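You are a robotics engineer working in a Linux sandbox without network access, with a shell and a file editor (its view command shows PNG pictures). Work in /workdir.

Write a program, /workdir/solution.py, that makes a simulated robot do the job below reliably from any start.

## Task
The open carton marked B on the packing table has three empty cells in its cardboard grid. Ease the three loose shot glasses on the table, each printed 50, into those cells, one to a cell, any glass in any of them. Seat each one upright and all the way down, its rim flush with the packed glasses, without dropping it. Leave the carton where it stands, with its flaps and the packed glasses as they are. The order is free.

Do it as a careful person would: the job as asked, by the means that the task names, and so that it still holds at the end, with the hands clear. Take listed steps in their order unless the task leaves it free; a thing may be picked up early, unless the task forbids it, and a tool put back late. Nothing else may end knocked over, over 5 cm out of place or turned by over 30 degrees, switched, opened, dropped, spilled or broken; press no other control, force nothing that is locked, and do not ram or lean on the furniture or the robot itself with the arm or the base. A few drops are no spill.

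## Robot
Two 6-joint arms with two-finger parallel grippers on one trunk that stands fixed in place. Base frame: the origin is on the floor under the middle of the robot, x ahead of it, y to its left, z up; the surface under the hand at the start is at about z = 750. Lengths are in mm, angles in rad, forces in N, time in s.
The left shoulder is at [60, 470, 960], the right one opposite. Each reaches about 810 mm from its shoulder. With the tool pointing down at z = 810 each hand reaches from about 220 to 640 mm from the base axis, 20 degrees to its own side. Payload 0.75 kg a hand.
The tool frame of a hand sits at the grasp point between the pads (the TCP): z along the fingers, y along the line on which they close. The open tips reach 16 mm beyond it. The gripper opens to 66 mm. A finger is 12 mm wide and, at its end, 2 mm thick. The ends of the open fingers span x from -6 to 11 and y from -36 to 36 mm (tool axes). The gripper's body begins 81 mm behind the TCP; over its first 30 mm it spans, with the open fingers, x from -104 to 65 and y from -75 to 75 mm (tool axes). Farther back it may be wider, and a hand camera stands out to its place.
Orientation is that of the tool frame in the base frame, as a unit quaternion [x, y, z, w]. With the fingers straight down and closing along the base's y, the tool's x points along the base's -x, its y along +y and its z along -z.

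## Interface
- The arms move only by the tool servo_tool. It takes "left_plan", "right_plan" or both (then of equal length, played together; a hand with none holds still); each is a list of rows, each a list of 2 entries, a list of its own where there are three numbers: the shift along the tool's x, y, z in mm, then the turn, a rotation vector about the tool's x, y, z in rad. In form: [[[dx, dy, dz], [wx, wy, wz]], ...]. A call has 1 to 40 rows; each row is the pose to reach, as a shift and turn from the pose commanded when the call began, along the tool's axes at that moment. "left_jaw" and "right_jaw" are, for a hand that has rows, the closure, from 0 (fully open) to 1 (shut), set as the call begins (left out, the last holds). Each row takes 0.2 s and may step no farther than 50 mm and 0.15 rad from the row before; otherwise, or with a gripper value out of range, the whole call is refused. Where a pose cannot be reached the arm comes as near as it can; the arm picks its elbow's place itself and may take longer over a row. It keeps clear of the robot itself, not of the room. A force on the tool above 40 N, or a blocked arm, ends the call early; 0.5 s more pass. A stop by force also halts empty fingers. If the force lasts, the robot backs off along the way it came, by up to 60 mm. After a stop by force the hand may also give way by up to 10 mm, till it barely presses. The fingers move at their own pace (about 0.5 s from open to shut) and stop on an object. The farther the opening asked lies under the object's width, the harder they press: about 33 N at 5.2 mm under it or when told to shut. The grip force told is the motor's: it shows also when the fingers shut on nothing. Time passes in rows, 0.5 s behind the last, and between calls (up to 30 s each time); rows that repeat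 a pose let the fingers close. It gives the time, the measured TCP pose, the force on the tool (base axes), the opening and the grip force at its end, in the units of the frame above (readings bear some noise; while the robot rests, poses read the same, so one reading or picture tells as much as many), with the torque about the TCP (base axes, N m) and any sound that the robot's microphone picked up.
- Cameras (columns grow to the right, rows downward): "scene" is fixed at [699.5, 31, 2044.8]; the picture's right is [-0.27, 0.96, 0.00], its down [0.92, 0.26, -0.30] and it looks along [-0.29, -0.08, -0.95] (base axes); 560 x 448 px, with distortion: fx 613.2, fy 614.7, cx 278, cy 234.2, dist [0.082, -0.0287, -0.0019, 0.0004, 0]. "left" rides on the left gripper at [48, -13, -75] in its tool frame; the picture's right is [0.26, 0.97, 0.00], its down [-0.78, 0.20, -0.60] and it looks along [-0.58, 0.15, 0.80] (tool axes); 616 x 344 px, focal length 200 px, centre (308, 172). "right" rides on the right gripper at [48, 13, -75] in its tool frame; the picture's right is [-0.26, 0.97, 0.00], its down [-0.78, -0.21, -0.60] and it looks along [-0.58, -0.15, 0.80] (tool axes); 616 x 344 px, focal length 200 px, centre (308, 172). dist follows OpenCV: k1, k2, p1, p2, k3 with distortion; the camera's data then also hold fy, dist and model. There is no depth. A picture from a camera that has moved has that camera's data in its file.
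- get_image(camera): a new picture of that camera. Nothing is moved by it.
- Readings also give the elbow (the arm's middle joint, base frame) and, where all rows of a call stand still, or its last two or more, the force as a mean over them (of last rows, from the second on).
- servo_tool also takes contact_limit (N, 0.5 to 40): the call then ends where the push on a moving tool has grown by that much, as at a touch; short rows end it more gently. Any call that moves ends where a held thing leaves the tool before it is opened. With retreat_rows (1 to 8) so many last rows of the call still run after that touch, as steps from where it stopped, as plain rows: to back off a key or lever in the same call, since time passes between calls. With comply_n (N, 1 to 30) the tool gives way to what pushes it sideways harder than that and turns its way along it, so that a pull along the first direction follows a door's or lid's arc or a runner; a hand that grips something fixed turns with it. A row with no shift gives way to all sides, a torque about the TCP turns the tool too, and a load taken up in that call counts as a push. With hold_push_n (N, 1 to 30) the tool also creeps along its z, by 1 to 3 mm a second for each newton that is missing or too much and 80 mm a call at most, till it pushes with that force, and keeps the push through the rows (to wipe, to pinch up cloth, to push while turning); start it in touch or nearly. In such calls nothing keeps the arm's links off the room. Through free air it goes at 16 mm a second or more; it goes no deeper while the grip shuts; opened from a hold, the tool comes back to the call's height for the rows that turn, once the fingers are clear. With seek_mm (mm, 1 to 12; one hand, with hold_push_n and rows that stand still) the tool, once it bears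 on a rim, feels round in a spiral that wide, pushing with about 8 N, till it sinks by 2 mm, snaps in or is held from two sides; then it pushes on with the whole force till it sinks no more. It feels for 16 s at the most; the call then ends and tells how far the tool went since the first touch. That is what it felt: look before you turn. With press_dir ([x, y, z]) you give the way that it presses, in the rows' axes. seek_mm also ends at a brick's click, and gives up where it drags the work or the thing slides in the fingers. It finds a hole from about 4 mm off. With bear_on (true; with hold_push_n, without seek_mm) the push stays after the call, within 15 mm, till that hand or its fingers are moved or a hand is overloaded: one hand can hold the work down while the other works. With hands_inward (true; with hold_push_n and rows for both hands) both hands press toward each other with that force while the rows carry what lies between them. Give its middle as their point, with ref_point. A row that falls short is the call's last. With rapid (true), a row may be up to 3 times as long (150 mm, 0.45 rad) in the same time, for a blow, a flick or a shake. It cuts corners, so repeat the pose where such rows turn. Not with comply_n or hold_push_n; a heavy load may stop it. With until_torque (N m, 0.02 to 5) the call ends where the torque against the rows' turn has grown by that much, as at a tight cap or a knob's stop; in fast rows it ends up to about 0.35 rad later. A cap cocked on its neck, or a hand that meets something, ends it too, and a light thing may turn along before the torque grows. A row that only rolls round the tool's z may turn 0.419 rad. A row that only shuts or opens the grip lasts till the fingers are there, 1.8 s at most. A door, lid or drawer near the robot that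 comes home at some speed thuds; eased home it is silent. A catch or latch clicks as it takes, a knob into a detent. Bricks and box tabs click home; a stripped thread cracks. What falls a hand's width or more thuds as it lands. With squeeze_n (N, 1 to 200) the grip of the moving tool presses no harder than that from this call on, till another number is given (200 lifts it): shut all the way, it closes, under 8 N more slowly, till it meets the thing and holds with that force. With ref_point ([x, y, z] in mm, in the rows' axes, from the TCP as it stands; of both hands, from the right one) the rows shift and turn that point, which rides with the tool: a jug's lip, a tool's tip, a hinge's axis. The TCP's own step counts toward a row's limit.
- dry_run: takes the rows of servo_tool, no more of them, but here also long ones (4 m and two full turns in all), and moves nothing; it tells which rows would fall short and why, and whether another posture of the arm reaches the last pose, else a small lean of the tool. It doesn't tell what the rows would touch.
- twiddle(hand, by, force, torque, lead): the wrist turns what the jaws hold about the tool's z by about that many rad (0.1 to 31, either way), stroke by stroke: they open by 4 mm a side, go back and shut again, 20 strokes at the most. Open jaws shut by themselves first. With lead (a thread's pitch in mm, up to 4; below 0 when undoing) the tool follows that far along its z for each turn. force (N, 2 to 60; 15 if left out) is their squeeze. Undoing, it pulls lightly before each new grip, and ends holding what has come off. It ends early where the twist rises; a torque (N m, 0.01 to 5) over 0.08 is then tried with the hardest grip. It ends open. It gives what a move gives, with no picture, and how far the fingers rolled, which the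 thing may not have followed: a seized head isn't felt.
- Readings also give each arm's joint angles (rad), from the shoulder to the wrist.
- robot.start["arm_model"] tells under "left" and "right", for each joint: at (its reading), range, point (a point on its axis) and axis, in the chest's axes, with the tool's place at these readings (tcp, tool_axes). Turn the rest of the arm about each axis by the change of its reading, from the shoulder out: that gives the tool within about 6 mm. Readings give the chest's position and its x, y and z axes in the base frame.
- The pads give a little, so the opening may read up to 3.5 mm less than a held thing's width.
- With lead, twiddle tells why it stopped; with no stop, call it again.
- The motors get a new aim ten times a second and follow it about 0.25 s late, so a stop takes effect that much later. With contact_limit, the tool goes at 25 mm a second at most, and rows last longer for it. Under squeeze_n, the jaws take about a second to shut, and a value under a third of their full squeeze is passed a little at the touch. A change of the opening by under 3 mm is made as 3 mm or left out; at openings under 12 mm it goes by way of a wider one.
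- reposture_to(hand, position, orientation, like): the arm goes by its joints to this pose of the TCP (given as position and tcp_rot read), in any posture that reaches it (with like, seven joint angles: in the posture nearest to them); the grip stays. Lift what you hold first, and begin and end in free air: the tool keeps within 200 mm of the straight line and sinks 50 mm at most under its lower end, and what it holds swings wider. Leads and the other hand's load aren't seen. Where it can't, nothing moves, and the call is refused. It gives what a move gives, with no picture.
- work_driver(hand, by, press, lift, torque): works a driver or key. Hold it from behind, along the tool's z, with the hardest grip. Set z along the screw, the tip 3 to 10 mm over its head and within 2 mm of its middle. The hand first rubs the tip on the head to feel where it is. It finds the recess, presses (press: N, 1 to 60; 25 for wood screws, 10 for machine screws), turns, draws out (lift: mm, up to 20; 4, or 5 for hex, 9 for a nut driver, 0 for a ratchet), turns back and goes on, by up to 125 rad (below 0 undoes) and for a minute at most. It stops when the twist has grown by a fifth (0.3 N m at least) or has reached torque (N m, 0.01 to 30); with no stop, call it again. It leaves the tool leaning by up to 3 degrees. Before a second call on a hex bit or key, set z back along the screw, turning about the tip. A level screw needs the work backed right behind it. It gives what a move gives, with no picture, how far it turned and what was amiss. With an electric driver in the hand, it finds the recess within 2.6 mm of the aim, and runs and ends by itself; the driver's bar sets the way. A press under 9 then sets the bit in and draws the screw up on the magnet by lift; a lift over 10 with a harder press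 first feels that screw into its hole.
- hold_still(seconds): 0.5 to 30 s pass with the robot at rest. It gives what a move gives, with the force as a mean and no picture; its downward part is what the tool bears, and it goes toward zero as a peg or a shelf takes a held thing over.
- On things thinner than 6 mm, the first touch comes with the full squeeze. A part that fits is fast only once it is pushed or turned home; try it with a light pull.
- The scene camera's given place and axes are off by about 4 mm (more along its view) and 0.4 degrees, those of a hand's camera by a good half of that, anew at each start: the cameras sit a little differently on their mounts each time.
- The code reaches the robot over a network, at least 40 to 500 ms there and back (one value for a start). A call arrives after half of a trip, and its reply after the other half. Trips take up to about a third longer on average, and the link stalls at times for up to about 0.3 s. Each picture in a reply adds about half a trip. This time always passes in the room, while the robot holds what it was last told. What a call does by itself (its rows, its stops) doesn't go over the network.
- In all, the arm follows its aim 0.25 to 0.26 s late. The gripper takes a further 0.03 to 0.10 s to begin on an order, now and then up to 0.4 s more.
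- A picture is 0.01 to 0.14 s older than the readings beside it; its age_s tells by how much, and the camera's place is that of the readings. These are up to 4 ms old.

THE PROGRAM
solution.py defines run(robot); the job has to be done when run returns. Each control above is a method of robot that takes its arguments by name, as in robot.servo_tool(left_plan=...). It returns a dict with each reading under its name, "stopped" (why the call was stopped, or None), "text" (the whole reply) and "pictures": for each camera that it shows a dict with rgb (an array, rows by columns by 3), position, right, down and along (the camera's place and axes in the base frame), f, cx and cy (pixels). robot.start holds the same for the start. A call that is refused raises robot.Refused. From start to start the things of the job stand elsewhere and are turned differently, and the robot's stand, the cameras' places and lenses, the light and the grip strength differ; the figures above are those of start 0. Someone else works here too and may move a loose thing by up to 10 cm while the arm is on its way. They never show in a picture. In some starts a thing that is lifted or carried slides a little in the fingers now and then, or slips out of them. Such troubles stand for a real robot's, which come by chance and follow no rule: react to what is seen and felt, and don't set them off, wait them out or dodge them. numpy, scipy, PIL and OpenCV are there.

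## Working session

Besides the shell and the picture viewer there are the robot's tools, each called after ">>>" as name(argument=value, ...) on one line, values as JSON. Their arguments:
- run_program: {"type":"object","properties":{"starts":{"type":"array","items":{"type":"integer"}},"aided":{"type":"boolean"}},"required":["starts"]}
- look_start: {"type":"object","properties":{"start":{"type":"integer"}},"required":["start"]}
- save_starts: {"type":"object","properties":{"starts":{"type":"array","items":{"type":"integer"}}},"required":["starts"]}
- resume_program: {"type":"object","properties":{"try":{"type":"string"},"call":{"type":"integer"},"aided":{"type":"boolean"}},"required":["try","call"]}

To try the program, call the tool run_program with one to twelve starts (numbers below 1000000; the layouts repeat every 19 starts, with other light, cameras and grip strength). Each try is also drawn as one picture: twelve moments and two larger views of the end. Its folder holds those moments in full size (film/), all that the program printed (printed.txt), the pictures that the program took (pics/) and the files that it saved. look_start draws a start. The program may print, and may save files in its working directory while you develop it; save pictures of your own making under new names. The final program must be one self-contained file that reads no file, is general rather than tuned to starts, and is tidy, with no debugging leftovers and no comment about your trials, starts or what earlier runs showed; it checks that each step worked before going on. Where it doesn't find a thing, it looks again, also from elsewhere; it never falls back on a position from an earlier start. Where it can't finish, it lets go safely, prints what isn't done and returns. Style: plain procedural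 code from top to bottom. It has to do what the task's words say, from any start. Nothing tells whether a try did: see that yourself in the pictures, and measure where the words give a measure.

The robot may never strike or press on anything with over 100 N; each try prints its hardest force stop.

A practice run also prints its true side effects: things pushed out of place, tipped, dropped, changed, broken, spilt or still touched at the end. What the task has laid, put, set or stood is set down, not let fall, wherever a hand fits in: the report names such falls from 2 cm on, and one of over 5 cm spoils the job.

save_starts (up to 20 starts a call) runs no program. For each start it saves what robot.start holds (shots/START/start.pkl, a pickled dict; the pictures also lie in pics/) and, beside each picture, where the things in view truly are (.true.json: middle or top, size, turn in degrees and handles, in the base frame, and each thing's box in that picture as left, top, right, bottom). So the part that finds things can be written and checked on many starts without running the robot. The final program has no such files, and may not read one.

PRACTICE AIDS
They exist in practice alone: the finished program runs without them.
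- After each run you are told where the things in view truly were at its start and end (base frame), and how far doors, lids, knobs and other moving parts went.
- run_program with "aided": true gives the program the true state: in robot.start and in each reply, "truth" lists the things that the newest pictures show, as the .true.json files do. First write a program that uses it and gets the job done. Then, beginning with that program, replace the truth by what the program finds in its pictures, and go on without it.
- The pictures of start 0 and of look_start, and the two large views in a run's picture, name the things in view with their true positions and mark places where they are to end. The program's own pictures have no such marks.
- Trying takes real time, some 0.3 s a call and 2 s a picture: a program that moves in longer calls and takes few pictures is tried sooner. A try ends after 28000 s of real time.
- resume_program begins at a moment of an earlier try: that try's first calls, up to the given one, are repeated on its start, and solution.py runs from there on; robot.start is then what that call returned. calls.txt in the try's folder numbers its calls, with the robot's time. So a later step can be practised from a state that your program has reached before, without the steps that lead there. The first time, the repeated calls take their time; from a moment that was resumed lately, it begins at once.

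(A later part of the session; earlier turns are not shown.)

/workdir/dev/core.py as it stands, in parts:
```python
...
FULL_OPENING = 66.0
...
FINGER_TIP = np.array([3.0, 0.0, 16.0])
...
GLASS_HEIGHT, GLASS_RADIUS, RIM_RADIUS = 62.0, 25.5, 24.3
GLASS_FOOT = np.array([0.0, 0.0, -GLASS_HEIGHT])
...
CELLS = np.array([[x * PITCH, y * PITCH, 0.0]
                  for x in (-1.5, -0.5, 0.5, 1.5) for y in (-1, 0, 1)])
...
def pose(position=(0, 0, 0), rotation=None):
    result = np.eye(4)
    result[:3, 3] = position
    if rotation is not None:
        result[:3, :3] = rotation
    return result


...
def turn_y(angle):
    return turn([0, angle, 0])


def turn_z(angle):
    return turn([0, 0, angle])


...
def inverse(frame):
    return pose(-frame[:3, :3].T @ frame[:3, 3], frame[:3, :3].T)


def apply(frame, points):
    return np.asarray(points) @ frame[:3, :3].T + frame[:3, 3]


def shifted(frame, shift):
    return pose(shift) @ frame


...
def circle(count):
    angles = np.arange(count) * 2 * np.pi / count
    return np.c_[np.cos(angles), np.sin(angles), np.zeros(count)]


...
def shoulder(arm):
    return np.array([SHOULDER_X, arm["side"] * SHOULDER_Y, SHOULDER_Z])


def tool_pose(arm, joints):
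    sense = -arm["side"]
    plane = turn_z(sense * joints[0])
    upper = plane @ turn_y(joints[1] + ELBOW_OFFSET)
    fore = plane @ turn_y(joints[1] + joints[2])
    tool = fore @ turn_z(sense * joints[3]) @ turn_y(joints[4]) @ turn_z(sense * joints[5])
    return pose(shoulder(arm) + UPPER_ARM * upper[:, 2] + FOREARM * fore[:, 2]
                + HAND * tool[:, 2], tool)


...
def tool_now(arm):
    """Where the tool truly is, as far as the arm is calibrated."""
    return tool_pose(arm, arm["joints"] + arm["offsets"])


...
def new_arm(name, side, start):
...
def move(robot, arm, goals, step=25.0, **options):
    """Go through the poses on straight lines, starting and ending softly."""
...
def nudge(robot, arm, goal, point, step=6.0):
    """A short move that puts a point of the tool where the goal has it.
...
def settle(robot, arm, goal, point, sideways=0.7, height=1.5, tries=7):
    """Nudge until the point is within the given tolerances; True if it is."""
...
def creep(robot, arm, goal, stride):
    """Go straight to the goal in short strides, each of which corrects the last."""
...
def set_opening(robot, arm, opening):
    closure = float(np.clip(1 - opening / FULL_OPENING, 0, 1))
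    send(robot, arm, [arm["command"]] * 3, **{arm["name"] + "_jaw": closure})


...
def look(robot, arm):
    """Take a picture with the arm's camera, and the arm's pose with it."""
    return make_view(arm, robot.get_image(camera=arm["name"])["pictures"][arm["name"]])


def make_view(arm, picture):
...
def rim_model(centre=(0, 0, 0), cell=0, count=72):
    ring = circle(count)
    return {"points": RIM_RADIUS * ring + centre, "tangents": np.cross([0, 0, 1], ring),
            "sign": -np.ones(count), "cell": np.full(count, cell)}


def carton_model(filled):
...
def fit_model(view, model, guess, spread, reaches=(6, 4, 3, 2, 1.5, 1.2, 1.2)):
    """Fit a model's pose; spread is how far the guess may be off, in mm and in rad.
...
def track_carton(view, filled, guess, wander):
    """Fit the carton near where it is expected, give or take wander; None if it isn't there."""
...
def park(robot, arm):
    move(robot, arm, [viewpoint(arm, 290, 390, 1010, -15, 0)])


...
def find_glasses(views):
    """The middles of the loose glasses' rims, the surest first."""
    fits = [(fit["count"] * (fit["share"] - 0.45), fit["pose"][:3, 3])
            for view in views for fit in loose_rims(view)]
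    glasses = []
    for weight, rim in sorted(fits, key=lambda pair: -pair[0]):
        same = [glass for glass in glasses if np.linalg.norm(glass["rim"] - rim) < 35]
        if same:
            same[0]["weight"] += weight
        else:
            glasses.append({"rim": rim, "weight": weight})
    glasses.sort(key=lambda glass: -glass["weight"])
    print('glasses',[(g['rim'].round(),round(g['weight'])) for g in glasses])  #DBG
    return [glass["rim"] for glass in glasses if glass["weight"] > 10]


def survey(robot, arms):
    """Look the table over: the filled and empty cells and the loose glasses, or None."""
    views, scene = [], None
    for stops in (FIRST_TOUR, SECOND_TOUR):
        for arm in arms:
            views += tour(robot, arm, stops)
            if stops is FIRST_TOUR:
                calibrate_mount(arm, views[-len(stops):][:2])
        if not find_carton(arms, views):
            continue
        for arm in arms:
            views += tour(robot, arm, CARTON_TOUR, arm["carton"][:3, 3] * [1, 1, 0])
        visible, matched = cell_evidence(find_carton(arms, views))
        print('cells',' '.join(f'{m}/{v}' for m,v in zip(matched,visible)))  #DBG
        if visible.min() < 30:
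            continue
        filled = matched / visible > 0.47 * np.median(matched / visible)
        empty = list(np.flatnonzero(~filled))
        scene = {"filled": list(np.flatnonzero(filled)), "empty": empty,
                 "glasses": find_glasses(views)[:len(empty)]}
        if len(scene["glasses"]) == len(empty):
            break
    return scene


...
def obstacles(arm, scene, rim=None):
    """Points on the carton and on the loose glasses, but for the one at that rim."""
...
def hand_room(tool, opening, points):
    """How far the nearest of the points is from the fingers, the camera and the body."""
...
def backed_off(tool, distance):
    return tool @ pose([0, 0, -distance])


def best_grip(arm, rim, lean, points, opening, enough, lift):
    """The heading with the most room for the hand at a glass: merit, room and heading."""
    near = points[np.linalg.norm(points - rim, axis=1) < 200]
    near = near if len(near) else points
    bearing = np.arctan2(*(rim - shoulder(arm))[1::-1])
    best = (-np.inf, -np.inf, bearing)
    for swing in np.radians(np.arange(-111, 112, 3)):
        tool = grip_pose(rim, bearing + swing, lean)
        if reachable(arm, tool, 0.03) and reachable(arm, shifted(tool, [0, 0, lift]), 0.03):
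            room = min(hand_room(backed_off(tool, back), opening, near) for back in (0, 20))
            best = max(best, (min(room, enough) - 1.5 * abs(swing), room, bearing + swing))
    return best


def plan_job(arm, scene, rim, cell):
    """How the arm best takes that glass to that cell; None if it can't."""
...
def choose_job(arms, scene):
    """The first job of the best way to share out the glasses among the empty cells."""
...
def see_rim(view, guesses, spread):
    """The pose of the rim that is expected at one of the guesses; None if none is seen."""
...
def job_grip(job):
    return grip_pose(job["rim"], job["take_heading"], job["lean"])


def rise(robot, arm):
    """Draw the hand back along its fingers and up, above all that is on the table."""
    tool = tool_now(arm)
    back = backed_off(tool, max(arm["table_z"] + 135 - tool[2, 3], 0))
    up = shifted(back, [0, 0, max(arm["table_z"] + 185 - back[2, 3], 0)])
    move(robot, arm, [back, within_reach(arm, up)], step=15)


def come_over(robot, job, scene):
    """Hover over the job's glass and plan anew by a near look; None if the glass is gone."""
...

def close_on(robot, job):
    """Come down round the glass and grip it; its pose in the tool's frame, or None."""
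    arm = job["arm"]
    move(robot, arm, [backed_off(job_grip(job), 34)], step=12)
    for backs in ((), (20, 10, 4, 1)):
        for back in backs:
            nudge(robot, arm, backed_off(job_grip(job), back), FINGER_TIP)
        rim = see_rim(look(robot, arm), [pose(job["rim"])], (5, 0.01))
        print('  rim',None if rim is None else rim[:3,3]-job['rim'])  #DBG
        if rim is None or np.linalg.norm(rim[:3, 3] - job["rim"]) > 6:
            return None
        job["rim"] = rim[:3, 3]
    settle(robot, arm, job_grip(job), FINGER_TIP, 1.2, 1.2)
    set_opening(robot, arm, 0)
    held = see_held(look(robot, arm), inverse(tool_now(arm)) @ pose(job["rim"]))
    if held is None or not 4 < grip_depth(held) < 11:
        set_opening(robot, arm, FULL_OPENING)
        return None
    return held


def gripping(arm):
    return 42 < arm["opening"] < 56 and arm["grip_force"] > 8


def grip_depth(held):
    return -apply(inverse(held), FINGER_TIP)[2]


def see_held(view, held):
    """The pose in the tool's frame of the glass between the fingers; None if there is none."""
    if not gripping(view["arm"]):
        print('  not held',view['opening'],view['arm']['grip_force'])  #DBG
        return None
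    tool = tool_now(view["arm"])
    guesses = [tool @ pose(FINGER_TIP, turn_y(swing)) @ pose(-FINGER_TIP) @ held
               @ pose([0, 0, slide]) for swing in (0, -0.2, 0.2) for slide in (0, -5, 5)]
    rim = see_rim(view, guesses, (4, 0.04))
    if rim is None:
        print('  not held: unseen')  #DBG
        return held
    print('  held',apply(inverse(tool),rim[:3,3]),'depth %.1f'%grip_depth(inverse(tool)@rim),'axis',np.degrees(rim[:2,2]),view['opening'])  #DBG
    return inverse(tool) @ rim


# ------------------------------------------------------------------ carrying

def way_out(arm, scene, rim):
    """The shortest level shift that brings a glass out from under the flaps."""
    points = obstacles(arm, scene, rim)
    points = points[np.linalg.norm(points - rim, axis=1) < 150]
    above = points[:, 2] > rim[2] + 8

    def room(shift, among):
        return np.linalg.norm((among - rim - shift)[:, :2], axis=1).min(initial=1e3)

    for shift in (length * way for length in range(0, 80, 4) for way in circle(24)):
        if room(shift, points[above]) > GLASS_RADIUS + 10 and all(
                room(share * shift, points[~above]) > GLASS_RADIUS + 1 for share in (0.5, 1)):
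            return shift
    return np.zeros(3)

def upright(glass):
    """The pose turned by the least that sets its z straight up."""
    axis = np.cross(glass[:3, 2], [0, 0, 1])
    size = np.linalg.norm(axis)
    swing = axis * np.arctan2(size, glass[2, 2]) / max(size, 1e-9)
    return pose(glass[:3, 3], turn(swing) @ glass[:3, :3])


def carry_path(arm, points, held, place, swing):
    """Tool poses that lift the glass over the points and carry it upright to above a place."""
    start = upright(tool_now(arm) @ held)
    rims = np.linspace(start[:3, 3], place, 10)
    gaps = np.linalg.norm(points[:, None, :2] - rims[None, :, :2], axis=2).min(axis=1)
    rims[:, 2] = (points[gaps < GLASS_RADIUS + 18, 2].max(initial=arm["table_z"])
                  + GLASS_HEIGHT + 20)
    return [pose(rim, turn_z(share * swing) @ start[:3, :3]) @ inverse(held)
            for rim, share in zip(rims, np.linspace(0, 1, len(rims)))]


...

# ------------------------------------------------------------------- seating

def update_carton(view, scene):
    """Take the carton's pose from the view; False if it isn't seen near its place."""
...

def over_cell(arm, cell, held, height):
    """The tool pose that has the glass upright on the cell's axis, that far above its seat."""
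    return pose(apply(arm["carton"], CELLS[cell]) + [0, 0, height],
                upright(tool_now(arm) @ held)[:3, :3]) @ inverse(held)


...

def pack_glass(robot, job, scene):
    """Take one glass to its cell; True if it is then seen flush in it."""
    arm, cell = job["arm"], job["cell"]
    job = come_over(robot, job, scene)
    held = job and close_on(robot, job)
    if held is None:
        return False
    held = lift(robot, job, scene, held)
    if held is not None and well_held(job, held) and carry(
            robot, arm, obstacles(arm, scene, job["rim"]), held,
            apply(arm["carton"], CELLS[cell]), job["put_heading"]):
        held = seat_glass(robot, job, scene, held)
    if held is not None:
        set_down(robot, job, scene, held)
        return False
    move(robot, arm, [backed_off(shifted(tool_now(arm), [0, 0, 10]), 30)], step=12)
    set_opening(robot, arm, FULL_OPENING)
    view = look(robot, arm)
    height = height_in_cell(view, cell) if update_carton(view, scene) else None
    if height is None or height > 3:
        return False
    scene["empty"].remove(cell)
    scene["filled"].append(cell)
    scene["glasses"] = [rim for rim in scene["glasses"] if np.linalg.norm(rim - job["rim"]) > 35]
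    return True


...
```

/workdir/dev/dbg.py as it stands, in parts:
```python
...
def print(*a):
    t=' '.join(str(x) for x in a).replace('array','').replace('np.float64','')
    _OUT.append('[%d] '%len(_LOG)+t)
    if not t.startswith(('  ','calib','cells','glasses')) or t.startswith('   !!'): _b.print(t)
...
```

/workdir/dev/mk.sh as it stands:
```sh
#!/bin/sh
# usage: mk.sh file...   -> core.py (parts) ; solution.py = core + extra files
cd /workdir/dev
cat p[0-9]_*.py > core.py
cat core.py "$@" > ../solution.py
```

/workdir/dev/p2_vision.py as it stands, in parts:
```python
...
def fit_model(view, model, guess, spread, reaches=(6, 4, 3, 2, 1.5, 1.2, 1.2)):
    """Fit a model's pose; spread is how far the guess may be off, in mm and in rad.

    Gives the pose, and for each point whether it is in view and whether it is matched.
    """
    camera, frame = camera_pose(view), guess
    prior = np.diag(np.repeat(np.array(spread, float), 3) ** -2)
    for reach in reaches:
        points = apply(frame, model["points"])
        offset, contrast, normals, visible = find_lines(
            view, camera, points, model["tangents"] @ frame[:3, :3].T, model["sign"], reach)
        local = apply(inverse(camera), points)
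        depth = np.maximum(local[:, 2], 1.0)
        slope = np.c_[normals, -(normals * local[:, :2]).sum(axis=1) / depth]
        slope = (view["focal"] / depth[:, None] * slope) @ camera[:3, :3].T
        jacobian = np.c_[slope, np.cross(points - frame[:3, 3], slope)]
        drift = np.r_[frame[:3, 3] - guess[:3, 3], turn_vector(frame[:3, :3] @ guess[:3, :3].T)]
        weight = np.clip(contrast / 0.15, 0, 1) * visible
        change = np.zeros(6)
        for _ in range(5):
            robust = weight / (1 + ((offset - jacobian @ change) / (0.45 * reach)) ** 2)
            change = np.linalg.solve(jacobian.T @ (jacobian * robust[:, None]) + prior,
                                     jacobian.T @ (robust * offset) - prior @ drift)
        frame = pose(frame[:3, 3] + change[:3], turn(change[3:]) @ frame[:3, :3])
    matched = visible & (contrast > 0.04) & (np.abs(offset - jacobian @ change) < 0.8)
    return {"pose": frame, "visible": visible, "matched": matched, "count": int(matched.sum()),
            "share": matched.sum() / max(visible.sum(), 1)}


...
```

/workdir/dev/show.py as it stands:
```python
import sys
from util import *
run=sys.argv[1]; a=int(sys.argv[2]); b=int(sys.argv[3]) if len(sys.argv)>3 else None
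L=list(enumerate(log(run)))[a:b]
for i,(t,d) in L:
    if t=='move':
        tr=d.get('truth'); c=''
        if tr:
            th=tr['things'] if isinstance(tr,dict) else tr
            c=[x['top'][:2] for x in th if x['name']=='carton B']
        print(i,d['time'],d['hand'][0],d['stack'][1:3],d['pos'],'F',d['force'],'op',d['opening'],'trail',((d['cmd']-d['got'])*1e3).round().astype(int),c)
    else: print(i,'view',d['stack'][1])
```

```bash
cd /workdir; ls shots | tr '\n' ' '; ls shots/1001 shots/1001/pics; python3 -c "
import json,glob
f=glob.glob('shots/1001/pics/*scene*.true.json')[0]
print(open(f).read()[:900])"; grep -h "release at" runs/01[12]*/out.txt | sed 's/.*at \[//; s/\].*for/ for/' | awk '{printf "%s/%s ", $1,$NF}'
```

```text
0 1 10 1001 10010 108 11 12 13 131 14 15 16 17 18 2 2002 25 3 3003 4 4004 46 5 5005 6 6006 69 7 7007 8 8008 9 9009 shots/1001:
pics
start.pkl

shots/1001/pics:
000_left.json
000_left.png
000_left.true.json
000_right.json
000_right.png
000_right.true.json
000_scene.json
000_scene.png
000_scene.true.json
{"time_s": 0.0, "things": [{"name": "glass", "centre": [295.0, 231.0, 781.0], "size": [51.0, 51.0, 62.0], "yaw": 180.0, "tilt": 0, "foot_top_z": [750.0, 812.0], "box": [188, 374, 241, 456]}, {"name": "carton B", "top": [370.0, -14.0, 753.0], "size": [218.0, 163.0], "yaw": 180.0}, {"name": "glass", "centre": [365.0, -299.0, 781.0], "size": [51.0, 51.0, 62.0], "yaw": 180.0, "tilt": 0, "foot_top_z": [750.0, 812.0], "box": [232, 218, 260, 227]}, {"name": "glass", "centre": [407.0, 150.0, 781.0], "size": [51.0, 51.0, 62.0], "yaw": 8.0, "tilt": 0, "foot_top_z": [750.0, 812.0], "box": [112, 330, 160, 399]}, {"name": "carton b narrow flap", "centre": [370.0, 102.0, 826.0], "handles": [[370.0, 129.0, 831.0]], "moves": "turns", "axis": [-1.0,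 0.0, 0.0], "pivot": [370.0, 69.0, 820.0], "now": 170.0, "shut_open": [0.0, 170.0], "box": [76, 300, 276, 329]}, {"name": "carton b wide flap", "centre": [370
2.5/2.0 3.5/5.0 5.9/6.0 1.7/2.0 3.3/3.5 2.9/4.5 2.9/4.0 1.5/3.5 2.6/3.0 4.2/4.5 4.6/4.5 4.2/5.5 3.6/4.0 1.2/3.5 2.7/3.5 2.2/2.5 4.5/4.5 6.7/7.0 2.8/2.5 5./5.0 5./4.5 3./4.0 1./3.0 1.6/4.0 3.6/4.0 3./3.0 1.9/3.5 3.7/3.5 2.8/3.5 2.7/3.5 4.5/4.0 1.6/2.5 1.3/2.0 2.6/4.5 1.8/2.5 4./5.0 2.4/3.5 1.7/2.0 2./2.5 1.9/2.5 1.8/3.5 3.9/5.0 3.8/4.0 1.8/2.5 3.2/4.0 2.1/3.5 4.7/4.5 4.3/4.5 
```

```bash
cd /workdir; cat > dev/an8.py <<'E'
import json,glob,re,sys,numpy as np
for r in sorted(glob.glob('runs/%s*_start*'%sys.argv[1])):
    s=r.split('start')[1]
    try: T=json.load(open(f'shots/{s}/pics/000_scene.true.json'))['things']
    except Exception: continue
    G=np.array([t['centre'][:2] for t in T if t['name']=='glass']); C=[t['top'][:2] for t in T if t['name']=='carton B'][0]
    txt=open(r+'/out.txt').read()
    out=[]
    for m in re.finditer(r'over \[([^\]]*)\]',txt):
        p=np.array([float(x) for x in m.group(1).split()])[:2]
        out.append(int(np.linalg.norm(G-p,axis=1).min()))
    print(s,int(s)%19,len(G),out)
E
python3 dev/an8.py 01[12]
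```

```text
0 0 9 [5, 8, 10]
108 13 10 [10, 5, 7]
131 17 9 [4, 2, 4]
25 6 9 [11, 2, 13]
46 8 9 [10, 6, 9]
69 12 9 [2, 4, 7]
1001 13 10 [10, 4, 7]
10010 16 9 [2, 18, 20]
2002 7 9 [14, 2, 13]
3003 1 9 [4, 4, 4]
4004 14 10 [7, 3, 7]
5005 8 9 [4, 10, 9]
6006 2 8 [7, 6, 5]
7007 15 9 [4, 3, 3]
8008 9 9 [7, 6, 5]
9009 3 10 [11, 11, 13]
```

```bash
cd /workdir; grep -h -m1 "\] glasses" runs/01[012]*/out.txt | sed 's/[][()]//g; s/\.//g; s/  */ /g' | cut -c1-150; grep -h -m1 "\] cells" runs/01[12]*/out.txt | python3 -c "
import sys,numpy as np
for l in sys.stdin:
    r=np.sort([eval(x) for x in l.split()[2:]]); print(np.round(r[[2,3]]/np.median(r),2),end=' ')"
```

```text
41 glasses 377, -299, 813, 301, 505, 242, 815, 112, 382, 89, 818, 61
41 glasses 330, 79, 812, 381, 332, 253, 812, 101, 315, -410, 812, 140
40 glasses 349, -288, 811, 103, 429, 192, 812, 267, 300, 341, 811, 129
40 glasses 265, -250, 812, 181, 245, 223, 813, 179, 342, 139, 809, 168
40 glasses 453, 254, 817, 296, 340, 200, 816, 268, 359, -338, 813, 99
40 glasses 382, 259, 812, 301, 298, -359, 814, 97, 349, 159, 813, 148
41 glasses 378, -298, 813, 162, 505, 243, 815, 62, 383, 89, 816, 40, 772, 538, 815, 9, 480, 199, 815, 5, 802, 500, 814, 4, 796, 463, 811, 2
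40 glasses 295, 236, 811, 143, 356, -293, 816, 73, 408, 157, 813, 63, 783, 506, 811, 2, 785, -344, 809, 2
40 glasses 473, 204, 813, 152, 389, -394, 814, 79, 300, 248, 815, 49
40 glasses 343, 139, 811, 133, 246, 221, 811, 94, 266, -249, 814, 86, 758, 39, 812, 4, 749, -40, 815, 1, 797, 512, 809, 1, 738, 291, 810, 1
40 glasses 383, 258, 811, 163, 349, 159, 813, 64, 298, -358, 814, 61
41 glasses 331, 79, 814, 231, 315, -410, 815, 70, 333, 252, 814, 40, 728, -481, 812, 13, 706, -79, 821, 6, 698, -26, 819, 1
40 glasses 296, 236, 811, 145, 356, -292, 816, 74, 408, 157, 813, 48, 782, -345, 810, 1, 755, 30, 814, 1
40 glasses 432, 236, 811, 134, 379, 311, 811, 103, 338, -262, 811, 31
40 glasses 453, 253, 816, 171, 340, 201, 814, 168, 359, -338, 813, 63
41 glasses 452, 168, 813, 184, 299, 162, 810, 147, 253, -394, 813, 93
40 glasses 370, 190, 813, 141, 492, 177, 814, 128, 395, -319, 815, 98, 251, -292, 812, 1
40 glasses 382, 258, 814, 173, 349, 159, 814, 68, 300, -359, 813, 58
40 glasses 428, 193, 813, 151, 300, 341, 811, 69, 347, -287, 813, 58, 777, 463, 811, 0
40 glasses 396, 190, 812, 200, 472, 160, 813, 137, 364, -288, 814, 98
40 glasses 471, 229, 813, 148, 296, -261, 812, 81, 317, 340, 811, 68, 224, 157, 811, 4, 201, -192, 813, 2, 182, -98, 809, 0
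41 glasses 436, -336, 814, 188, 280, 165, 811, 89, 379, 256, 815, 65, 699, -273, 808, 1
[0.1  0.91] [0.15 0.92] [0.19 0.9 ] [0.16 0.95] [0.16 0.9 ] [0.18 0.93] [0.15 0.85] [0.14 0.9 ] [0.13 0.94] [0.18 0.92] [0.14 0.94] [0.15 0.9 ] [0.17 0.94] [0.16 0.94] [0.14 0.95] [0.15 0.97] 
```

View /workdir/runs/012_start9009/film.png

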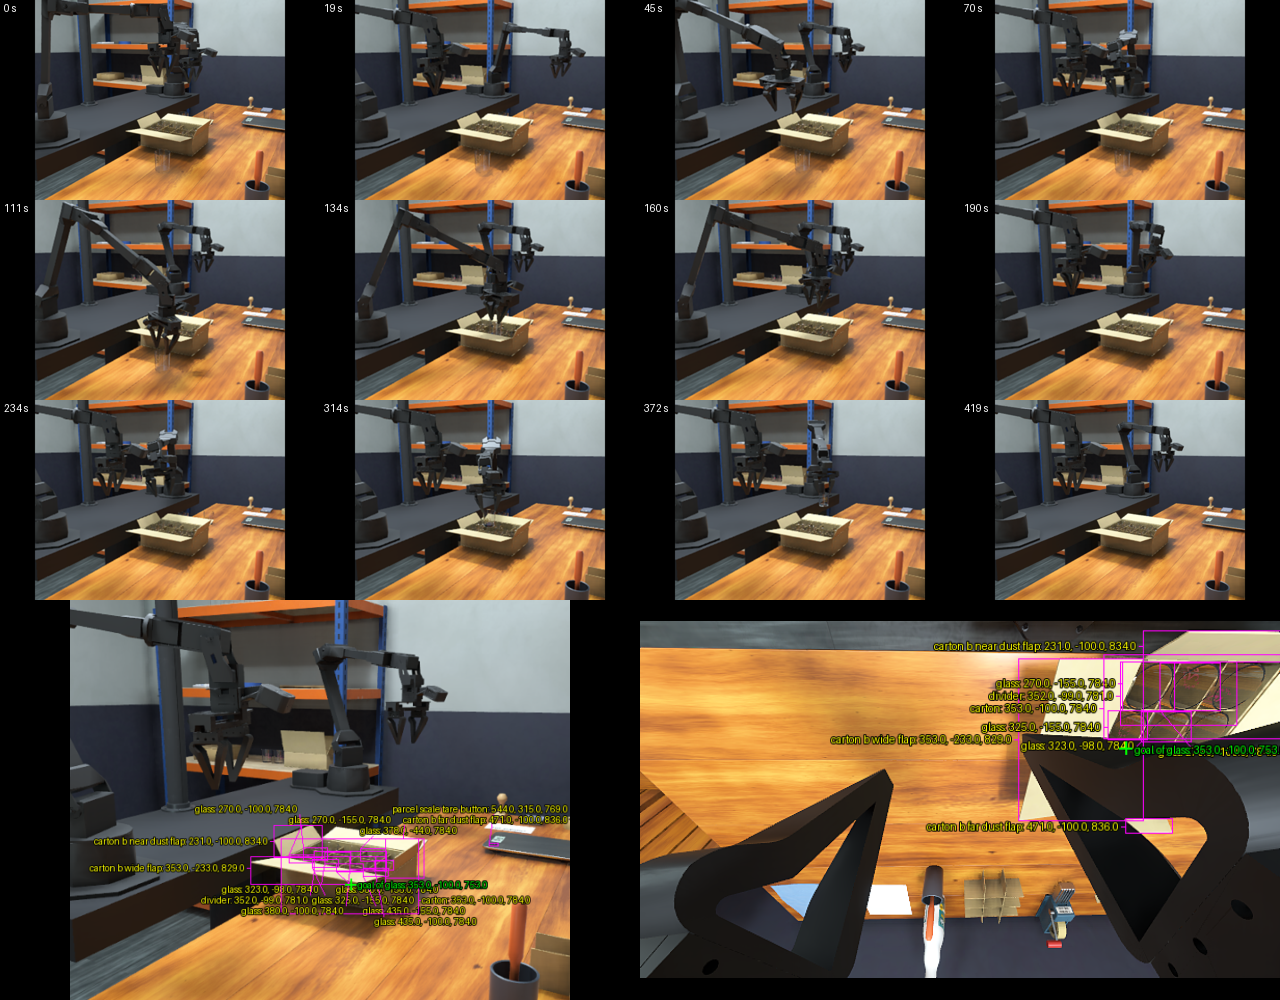

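```bash
cd /workdir/dev; cat > an9.py <<'E'
import sys,glob,re,numpy as np,core,util
from core import *
core.print=lambda *a:None
for r in sorted(glob.glob('/workdir/runs/01[12]_*')):
    run=r.split('/')[-1]; txt=open(r+'/out.txt').read()
    cells=[int(m) for m in re.findall(r'option \w+ \[[^\]]*\] (\d+)',txt)]
    L=util.log(run); out=[]
    ids=[i for i,(t,d) in enumerate(L) if t=='view' and d['stack'][1]=='pack_glass']
    for i,c in zip(ids,cells):
        d=L[i][1]; arm=dict(d['arm']); v=make_view(arm,d['pic'])
        f=track_carton(v,[k for k in range(12) if k not in cells],arm['carton'],6); C=f['pose']
        def fits(c): 
            F=[fit_model(v,rim_model(),C@pose(CELLS[c]+[0,0,h]),(1.5,0.01),(2,1.5,1.2,1.2)) for h in range(0,40,2)]
            return [(x['count'],apply(inverse(C),x['pose'][:3,3])[2]) for x in F]
        F=fits(c); low=max([n for n,z in F if z<3],default=0); best=max(n for n,z in F)
        e=[max([n for n,z in fits(k) if z<3],default=0) for k in cells[cells.index(c)+1:]]
        out.append(f'{low}/{best} z0={F[0][1]:.1f} e={e}')
    print(run,' | '.join(out))
E
python3 an9.py
```

```text
011_start0 49/49 z0=1.0 e=[3, 4] | 58/58 z0=0.5 e=[15] | 48/48 z0=0.5 e=[]
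011_start108 51/51 z0=0.8 e=[5, 2] | 56/56 z0=0.9 e=[1] | 63/63 z0=0.6 e=[]
011_start131 47/47 z0=-0.1 e=[2, 12] | 52/52 z0=0.8 e=[4] | 46/46 z0=0.4 e=[]
011_start25 59/59 z0=0.6 e=[4, 2] | 61/61 z0=0.6 e=[5] | 59/59 z0=0.7 e=[]
011_start46 57/57 z0=0.6 e=[2, 2] | 45/45 z0=0.9 e=[3] | 52/52 z0=0.1 e=[]
011_start69 57/57 z0=1.4 e=[6, 10] | 65/65 z0=0.5 e=[11] | 61/61 z0=0.1 e=[]
012_start1001 49/49 z0=1.0 e=[8, 2] | 55/55 z0=0.8 e=[4] | 58/58 z0=0.9 e=[]
012_start10010 55/55 z0=-0.1 e=[13, 7] | 46/46 z0=1.1 e=[2] | 55/55 z0=0.8 e=[]
012_start2002 56/56 z0=0.7 e=[5, 3] | 47/47 z0=0.9 e=[6] | 54/54 z0=0.7 e=[]
012_start3003 49/49 z0=0.7 e=[1, 9] | 47/47 z0=1.2 e=[8] | 45/45 z0=-0.0 e=[]
012_start4004 62/62 z0=1.0 e=[6, 5] | 40/44 z0=0.2 e=[1] | 55/55 z0=1.0 e=[]
012_start5005 44/48 z0=1.1 e=[3, 0] | 63/63 z0=0.9 e=[4] | 65/65 z0=0.5 e=[]
012_start6006 56/58 z0=1.3 e=[5, 3] | 54/54 z0=0.5 e=[5] | 54/54 z0=0.1 e=[]
012_start7007 54/54 z0=1.0 e=[10, 3] | 59/59 z0=0.4 e=[3] | 63/65 z0=1.3 e=[]
012_start8008 58/58 z0=0.5 e=[0, 10] | 0/46 z0=4.0 e=[6] | 64/64 z0=0.9 e=[]
012_start9009 47/48 z0=0.9 e=[3, 8] | 59/59 z0=0.6 e=[16] | 56/56 z0=0.2 e=[]
```

```bash
cd /workdir/dev; python3 - <<'E'
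s=open('p2_vision.py').read()
s=s.replace("prior = np.diag(np.repeat(np.array(spread, float), 3) ** -2)","prior = np.diag(np.r_[spread[0] * np.ones(3), spread[1] * np.ones(3)] ** -2)")
open('p2_vision.py','w').write(s)
s=open('an9.py').read()
s=s.replace("(1.5,0.01),(2,1.5,1.2,1.2)) for h in range(0,40,2)]","((1.5,1.5,0.05),0.01),(3,2,1.5,1.2,1.2)) for h in range(0,40,3)]")
s=s.replace("F=fits(c); low=max([n for n,z in F if z<3],default=0)","F=fits(c); low=F[0][0]").replace("z0={F[0][1]:.1f}","{[n for n,z in F[1:4]]}").replace("e=[max([n for n,z in fits(k) if z<3],default=0) for","e=[fits(k)[0][0] for")
open('an9.py','w').write(s)
E
./mk.sh dbg.py; python3 an9.py
```

```text
011_start0 48/48 [43, 45, 36] e=[2, 3] | 58/58 [55, 13, 17] e=[10] | 48/48 [30, 20, 16] e=[]
011_start108 49/49 [42, 41, 25] e=[3, 1] | 49/49 [47, 36, 26] e=[2] | 56/56 [56, 31, 28] e=[]
011_start131 46/46 [32, 28, 9] e=[0, 8] | 50/50 [41, 34, 33] e=[5] | 46/46 [35, 25, 14] e=[]
011_start25 55/57 [57, 33, 33] e=[2, 2] | 60/60 [54, 31, 37] e=[9] | 57/57 [53, 29, 14] e=[]
011_start46 53/53 [42, 30, 32] e=[0, 1] | 43/43 [33, 41, 27] e=[3] | 50/50 [46, 33, 29] e=[]
011_start69 57/57 [54, 35, 24] e=[6, 9] | 65/65 [59, 29, 28] e=[11] | 60/60 [48, 32, 25] e=[]
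012_start1001 50/50 [43, 39, 23] e=[5, 2] | 49/49 [47, 29, 25] e=[2] | 54/57 [57, 33, 24] e=[]
012_start10010 53/53 [44, 30, 12] e=[1, 12] | 45/45 [39, 38, 30] e=[0] | 54/54 [48, 32, 21] e=[]
012_start2002 54/54 [48, 32, 25] e=[3, 3] | 46/46 [35, 42, 25] e=[6] | 50/50 [41, 23, 27] e=[]
012_start3003 48/48 [45, 36, 31] e=[0, 8] | 42/45 [45, 24, 15] e=[8] | 45/45 [37, 33, 12] e=[]
012_start4004 54/61 [61, 38, 38] e=[6, 4] | 40/42 [35, 42, 27] e=[0] | 50/50 [48, 43, 31] e=[]
012_start5005 46/48 [35, 48, 31] e=[5, 4] | 61/61 [55, 34, 27] e=[3] | 64/64 [54, 37, 30] e=[]
012_start6006 52/58 [58, 32, 31] e=[5, 0] | 53/53 [48, 35, 28] e=[4] | 49/49 [40, 34, 34] e=[]
012_start7007 52/52 [52, 32, 24] e=[7, 3] | 57/57 [43, 28, 29] e=[1] | 54/65 [65, 38, 30] e=[]
012_start8008 56/57 [57, 38, 30] e=[1, 12] | 31/45 [31, 45, 21] e=[4] | 56/60 [60, 38, 30] e=[]
012_start9009 46/48 [48, 25, 30] e=[2, 8] | 58/59 [59, 34, 13] e=[12] | 55/55 [52, 30, 14] e=[]
```

```bash
cd /workdir/dev; cp p4_job.py old_p4.txt; python3 - <<'E'
s=open('p4_job.py').read()
a=s.index('def close_on(')
b=s.index('# ------------------------------------------------------------------ carrying')
s=s[:a]+'''def gripping(arm):
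    return 42 < arm["opening"] < 56 and arm["grip_force"] > 8


def see_held(view, held):
    """The pose in the tool's frame of the glass between the fingers, or else the one given."""
    tool = tool_now(view["arm"])
    guesses = [tool @ pose(FINGER_TIP, turn_y(swing)) @ pose(-FINGER_TIP) @ held
               @ pose([0, 0, slide]) for swing in (0, -0.2, 0.2) for slide in (0, -5, 5)]
    rim = see_rim(view, guesses, (4, 0.04))
    if rim is None: print('  not held: unseen')  #DBG
    else: print('  held',apply(inverse(tool),rim[:3,3]),'depth %.1f'%grip_depth(inverse(tool)@rim),'axis',np.degrees(rim[:2,2]),view['opening'])  #DBG
    return held if rim is None else inverse(tool) @ rim


def grip_depth(held):
    return -apply(inverse(held), FINGER_TIP)[2]


def check_hold(view, job):
    """Note how the glass sits in the fingers; True if that is much as it was planned."""
    if not gripping(job["arm"]):
        print('  not held',view['opening'],view['arm']['grip_force'])  #DBG
        return False
    job["held"] = see_held(view, job["held"])
    lean = np.arccos(np.clip(-job["held"][2, 2], -1, 1))
    return 2.5 < grip_depth(job["held"]) < 13 and abs(lean - job["lean"]) < 0.15


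def close_on(robot, job):
    """Come down round the glass and grip it; False, with the fingers open, if that fails."""
    arm = job["arm"]
    move(robot, arm, [backed_off(job_grip(job), 34)], step=12)
    for backs in ((), (20, 10, 4, 1)):
        for back in backs:
            nudge(robot, arm, backed_off(job_grip(job), back), FINGER_TIP)
        rim = see_rim(look(robot, arm), [pose(job["rim"])], (5, 0.01))
        print('  rim',None if rim is None else rim[:3,3]-job['rim'])  #DBG
        if rim is None or np.linalg.norm(rim[:3, 3] - job["rim"]) > 6:
            return False
        job["rim"] = rim[:3, 3]
    settle(robot, arm, job_grip(job), FINGER_TIP, 1.2, 1.2)
    set_opening(robot, arm, 0)
    job["held"] = inverse(tool_now(arm)) @ pose(job["rim"])
    if check_hold(look(robot, arm), job) and 4 < grip_depth(job["held"]) < 11:
        return True
    set_opening(robot, arm, FULL_OPENING)
    return False


'''+s[b:]
a=s.index('def carry_path(')
b=s.index('# ------------------------------------------------------------------- seating')
s=s[:a]+'''def carry_path(job, scene, place, swing):
    """Tool poses that lift the glass over all in its way and take it upright to above a place."""
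    arm = job["arm"]
    points = obstacles(arm, scene, job["rim"])
    start = upright(tool_now(arm) @ job["held"])
    rims = np.linspace(start[:3, 3], place, 10)
    gaps = np.linalg.norm(points[:, None, :2] - rims[None, :, :2], axis=2).min(axis=1)
    rims[:, 2] = (points[gaps < GLASS_RADIUS + 18, 2].max(initial=arm["table_z"])
                  + GLASS_HEIGHT + 20)
    return [pose(rim, turn_z(share * swing) @ start[:3, :3]) @ inverse(job["held"])
            for rim, share in zip(rims, np.linspace(0, 1, len(rims)))]


def seat_of(job):
    return apply(job["arm"]["carton"], CELLS[job["cell"]])


def lift(robot, job, scene):
    """Lift the glass clear of the flaps; True if it is then still well held."""
    arm = job["arm"]
    shift = way_out(arm, scene, job["rim"])
    job["free_place"] = job["rim"] + shift
    if shift.any():
        print('  way out',shift)  #DBG
        clear = shifted(tool_now(arm), [0, 0, 6])
        creep(robot, arm, clear, 3.0)
        creep(robot, arm, shifted(clear, shift), 6.0)
    if gripping(arm):
        move(robot, arm, carry_path(job, scene, seat_of(job), 0.0)[:1], step=15)
    return check_hold(look(robot, arm), job)


def tool_heading(arm):
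    """The heading of the tool, counted within half a turn of the arm's own bearing."""
    tool = tool_now(arm)
    bearing = bearing_to(arm, tool[:3, 3])
    across = turn_z(-bearing) @ tool[:3, 1]
    return bearing + np.arctan2(-across[0], across[1])


def carry(robot, job, scene, place, heading):
    """Bring the glass above a place; True if it got there."""
    arm = job["arm"]
    for _ in range(3):
        path = carry_path(job, scene, place, heading - tool_heading(arm))
        if gripping(arm) and move(robot, arm, path, step=20):
            return gripping(arm)
    return False


def set_down(robot, job, scene):
    """Stand the glass on the table where it was lifted, and let go."""
    arm, place = job["arm"], job["free_place"]
    print('  SET DOWN')  #DBG
    carry(robot, job, scene, place, job["take_heading"])
    if not gripping(arm):
        return
    held = see_held(look(robot, arm), job["held"])
    goal = pose(place, upright(tool_now(arm) @ held)[:3, :3]) @ inverse(held)
    move(robot, arm, [shifted(goal, [0, 0, 15])], step=12)
    for height in (8, 3, 0, -1.5):
        nudge(robot, arm, shifted(goal, [0, 0, height]), FINGER_TIP)
        print('   down',height,(tool_now(arm)@held)[:3,3]-place)  #DBG
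    set_opening(robot, arm, FULL_OPENING)


'''+s[b:]
a=s.index('def over_cell(')
s=s[:a]+'''def over_cell(job, height):
    """The tool pose that has the glass upright on the cell's axis, that far above its seat."""
    axes = upright(tool_now(job["arm"]) @ job["held"])[:3, :3]
    return pose(seat_of(job) + [0, 0, height], axes) @ inverse(job["held"])


def glass_place(job, held):
    """How high the glass is above its seat, and how far its foot is off the cell's axis."""
    glass, seat = tool_now(job["arm"]) @ held, seat_of(job)
    return glass[2, 3] - seat[2], np.linalg.norm((apply(glass, GLASS_FOOT) - seat)[:2])


def lower(robot, job, height):
    """Bring the glass to that height, aiming the part of it that is level with the divider."""
    point = apply(job["held"], GLASS_FOOT * np.clip(height / GLASS_HEIGHT, 0, 1))
    goal = over_cell(job, height)
    nudge(robot, job["arm"], goal, point, step=4)
    print('   low %.1f'%height,apply(tool_now(job['arm']),point)-apply(goal,point))  #DBG
    return glass_place(job, job["held"])


def feel_into_cell(robot, job):
    """Ease the foot in between the dividers; False if it bears on something."""
    height, off = lower(robot, job, 80)
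    stalls = 0
    for _ in range(25):
        if height < 46 or stalls >= (2 if height < 70 else 4) or not gripping(job["arm"]):
            break
        before, aimed = height, off < 1.5 or not 54 < height < 74
        height, off = lower(robot, job, height - (7 if aimed else 0.5))
        stalls = stalls + 1 if aimed and height > before - 2.5 else 0
    return height < 46


def enter_cell(robot, job, scene):
    """Start the glass in its cell; True once it is seen there, and else it is lifted clear."""
    arm = job["arm"]
    for _ in range(4):
        lower(robot, job, 90)
        view = look(robot, arm)
        if not (check_hold(view, job) and update_carton(view, scene)):
            return False
        lead = arm["lead"]
        sunk = feel_into_cell(robot, job)
        if not gripping(arm):
            return False
        held = see_held(look(robot, arm), job["held"])
        height, off = glass_place(job, held)
        if sunk and height < 51 and off < 12:
            return True
        print('  RETRY ENTRY',sunk,height,off)  #DBG
        job["held"], arm["lead"] = held, lead
        creep(robot, arm, shifted(tool_now(arm), [0, 0, 85 - height]), 8.0)
    return False


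def release_height(job):
    """How low the glass can go while the fingers can still open clear of the divider."""
    tops = carton_model([])["points"]
    points = apply(job["arm"]["carton"], np.vstack([tops + edge for edge in circle(4)]))
    return next((height for height in np.arange(0, 12, 0.5)
                 if hand_room(over_cell(job, height), 54.0, points) > 0.8), 12.0)


def seat_glass(robot, job):
    """Ease the glass down its cell, let go, and draw the fingers out."""
    arm, lowest = job["arm"], release_height(job)
    for goal in lowest + np.array([28, 15, 7, 3, 0, 0, 0]):
        if gripping(arm) and glass_place(job, job["held"])[0] > goal + 0.7:
            lower(robot, job, goal)
    print('  release at',np.round(glass_place(job,job['held']),1),'for',lowest)  #DBG
    if gripping(arm):
        set_opening(robot, arm, arm["opening"] + 4)
    print('  opened',arm['opening'],arm['grip_force'])  #DBG
    creep(robot, arm, shifted(tool_now(arm), [0, 0, 13]), 4.0)
    set_opening(robot, arm, min(arm["opening"], 40))
    move(robot, arm, [backed_off(shifted(tool_now(arm), [0, 0, 10]), 30)], step=12)
    set_opening(robot, arm, FULL_OPENING)


def stands_flush(view, job):
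    """Whether the job's cell shows a rim, and level with the packed ones rather than above."""
    counts = [fit_model(view, rim_model(), pose(seat_of(job) + [0, 0, height]),
                        ((1.5, 1.5, 0.05), 0.01), (3, 2, 1.5, 1.2, 1.2))["count"]
              for height in range(0, 40, 3)]
    print('  seated',counts)  #DBG
    return counts[0] >= max(30, 0.75 * max(counts))


# ------------------------------------------------------------------- the job

def pack_glass(robot, job, scene):
    """Take one glass to its cell; True if it is then seen flush in it."""
    job = come_over(robot, job, scene)
    if job is None or not close_on(robot, job):
        return False
    if not (lift(robot, job, scene)
            and carry(robot, job, scene, seat_of(job), job["put_heading"])
            and enter_cell(robot, job, scene)):
        set_down(robot, job, scene)
        return False
    seat_glass(robot, job)
    view = look(robot, job["arm"])
    if not (update_carton(view, scene) and stands_flush(view, job)):
        return False
    scene["empty"].remove(job["cell"])
    scene["filled"].append(job["cell"])
    scene["glasses"] = [rim for rim in scene["glasses"] if np.linalg.norm(rim - job["rim"]) > 35]
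    return True


def pack_glasses(robot, arms, scene):
    """Fill the empty cells one by one, until a step fails or no glass can be taken."""
    packed = True
    while packed and scene["empty"]:
        job = choose_job(arms, scene)
        if job is None:
            return
        packed = pack_glass(robot, job, scene)
        if not packed: print('FAILED')  #DBG
        rise(robot, job["arm"])
        park(robot, job["arm"])


def run(robot):
    arms = [new_arm("right", -1, robot.start), new_arm("left", 1, robot.start)]
    for attempt in range(6):
        scene = survey(robot, arms, thorough=attempt > 1)
        if scene:
            pack_glasses(robot, arms, scene)
            if not scene["empty"]:
                print("All cells hold a glass, flush with the packed ones.")
                return
    if scene:
        print(f"Not done: {len(scene['empty'])} of the cells show no glass seated flush.")
    else:
        print("Not done: the carton's cells could not be made out.")
'''
open('p4_job.py','w').write(s)

s=open('p3_plan.py').read()
s=s.replace('''def survey(robot, arms):
    """Look the table over: the filled and empty cells and the loose glasses, or None."""''','''def survey(robot, arms, thorough):
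    """Look the table over: the filled and empty cells and the loose glasses, or None.

    The second tour is made if the first leaves something unfound, or to be thorough.
    """''')
s=s.replace('''        if len(scene["glasses"]) == len(empty):
''','''        if len(scene["glasses"]) == len(empty) and not thorough:
''')
s=s.replace('if glass["weight"] > 10]','if glass["weight"] > 15]')
s=s.replace("bearing = np.arctan2(*(rim - shoulder(arm))[1::-1])","bearing = bearing_to(arm, rim)")
s=s.rstrip('\n')+'\n\n\n'
open('p3_plan.py','w').write(s)
s=open('p1_head.py').read()
s=s.replace('''def tool_pose(arm, joints):''','''def bearing_to(arm, point):
    way = point - shoulder(arm)
    return np.arctan2(way[1], way[0])


def tool_pose(arm, joints):''')
open('p1_head.py','w').write(s)
E
./mk.sh dbg.py; python3 -c "import core"; python3 -m pyflakes core.py 2>&1 | head; python3 show.py 012_start9009 147 168 | cut -c1-150
```

```text
python3.13: No module named pyflakes
147 view seat_glass
148 299.9 l ['nudge', 'creep'] [328.1, -83.8, 867.2] F [-6.1, 13.1, -6.1] op 48.4 trail [ -1 -27  10   5 -14  -1] 
149 301.3 l ['nudge', 'creep'] [328.2, -84.0, 868.8] F [-3.0, 6.7, -8.4] op 48.4 trail [  0 -36   8   4 -16  -2] 
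150 302.7 l ['nudge', 'creep'] [328.7, -86.0, 874.5] F [5.8, -12.5, -6.4] op 48.4 trail [  2 -40   7   0 -12   2] 
151 304.1 l ['nudge', 'creep'] [328.9, -84.9, 878.7] F [2.1, -1.7, -9.6] op 48.4 trail [  1 -42  -4  10  -4  -3] 
152 305.5 l ['nudge', 'creep'] [327.9, -85.7, 886.8] F [-0.6, 2.1, -9.3] op 48.4 trail [ -3 -37 -15   7   5 -10] 
153 306.9 l ['nudge', 'creep'] [327.8, -86.3, 899.7] F [-3.7, 6.3, -9.2] op 48.4 trail [ -2 -33  -5   1  -8  -2] 
154 308.4 l ['nudge', 'creep'] [328.3, -86.8, 906.4] F [-3.6, 5.6, -10.0] op 48.4 trail [ -3 -36  -3   0  -7   1] 
155 309.6 l ['nudge', 'creep'] [329.7, -85.8, 908.7] F [0.6, -0.2, -8.0] op 48.4 trail [ -2 -41  -3   7  -6  -6] 
156 311.2 l ['nudge', 'lower'] [325.5, -88.1, 926.7] F [-13.9, 30.7, -6.8] op 48.4 trail [ -3  -2   7   7 -11  -4] 
157 view seat_glass
158 314.1 l ['nudge', 'lower'] [327.5, -86.1, 889.6] F [14.9, -31.1, -0.9] op 48.4 trail [  1 -45  18   1 -15   2] 
159 315.5 l ['nudge', 'lower'] [328.4, -85.6, 883.6] F [13.5, -31.1, -0.4] op 48.4 trail [ -1 -44  19   5 -17   3] 
160 316.9 l ['nudge', 'lower'] [327.2, -86.7, 878.7] F [2.2, -0.9, -1.9] op 48.4 trail [  1 -16  13   5  -9  -3] 
161 318.4 l ['nudge', 'lower'] [328.0, -87.0, 879.2] F [-4.7, 10.9, -1.2] op 48.4 trail [-2 -1  3  7 -5 -3] 
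162 319.6 l ['nudge', 'lower'] [327.2, -84.9, 880.1] F [-11.8, 27.0, -3.2] op 48.4 trail [ 1  3  2  8 -9 -3] 
163 321.0 l ['nudge', 'lower'] [327.6, -86.4, 873.3] F [-4.3, 12.4, 2.0] op 48.4 trail [  1  -1  15   7 -21  -2] 
164 322.4 l ['nudge', 'lower'] [327.9, -87.5, 868.1] F [3.1, -7.1, 5.4] op 48.4 trail [ -3  -1  22   8 -20  -4] 
165 323.9 l ['nudge', 'lower'] [326.7, -85.1, 858.6] F [3.8, -9.0, 4.4] op 48.4 trail [-3  5  1  7  0 -1] 
166 view seat_glass
167 325.6 l ['nudge', 'lower'] [326.8, -84.5, 853.5] F [-12.5, 26.8, -1.5] op 48.4 trail [-3  4 -2  4 -5 -4] 
```

```bash
cd /workdir/dev; cat > inj.py <<'E'

_N={'pack':0,'feel':0}
_pack_glass=pack_glass
def pack_glass(robot,job,scene):
    _N['pack']+=1; _N['feel']=0
    print('  ---- pack',_N['pack'])
    if _N['pack']==1:
        old=job['rim']; new=old+[40,job['arm']['side']*50,0]
        scene['glasses']=[new if g is old else g for g in scene['glasses']]
        job=plan_job(job['arm'],scene,new,job['cell']) or job
    return _pack_glass(robot,job,scene)
_lift=lift
def lift(robot,job,scene):
    arm=job['arm']
    if _N['pack']==4:
        job['free_place']=job['rim']
        creep(robot,arm,shifted(tool_now(arm),[0,0,10]),3.0)
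        set_opening(robot,arm,60); creep(robot,arm,shifted(tool_now(arm),[0,0,12]),4.0); set_opening(robot,arm,0)
    r=_lift(robot,job,scene)
    return r and _N['pack']!=2
_feel=feel_into_cell
def feel_into_cell(robot,job):
    _N['feel']+=1; arm=job['arm']
    if _N['pack'] in (3,6) and _N['feel']==1:
        true=arm['carton']; arm['carton']=shifted(true,[6,0,0] if _N['pack']==3 else [0,-6,0])
        r=_feel(robot,job); arm['carton']=true
        return r
    return _feel(robot,job)
_enter=enter_cell
def enter_cell(robot,job,scene):
    if _N['pack']==5:
        lower(robot,job,90); return False
    return _enter(robot,job,scene)
E
./mk.sh dbg.py inj.py
```

```text
(no output)
```

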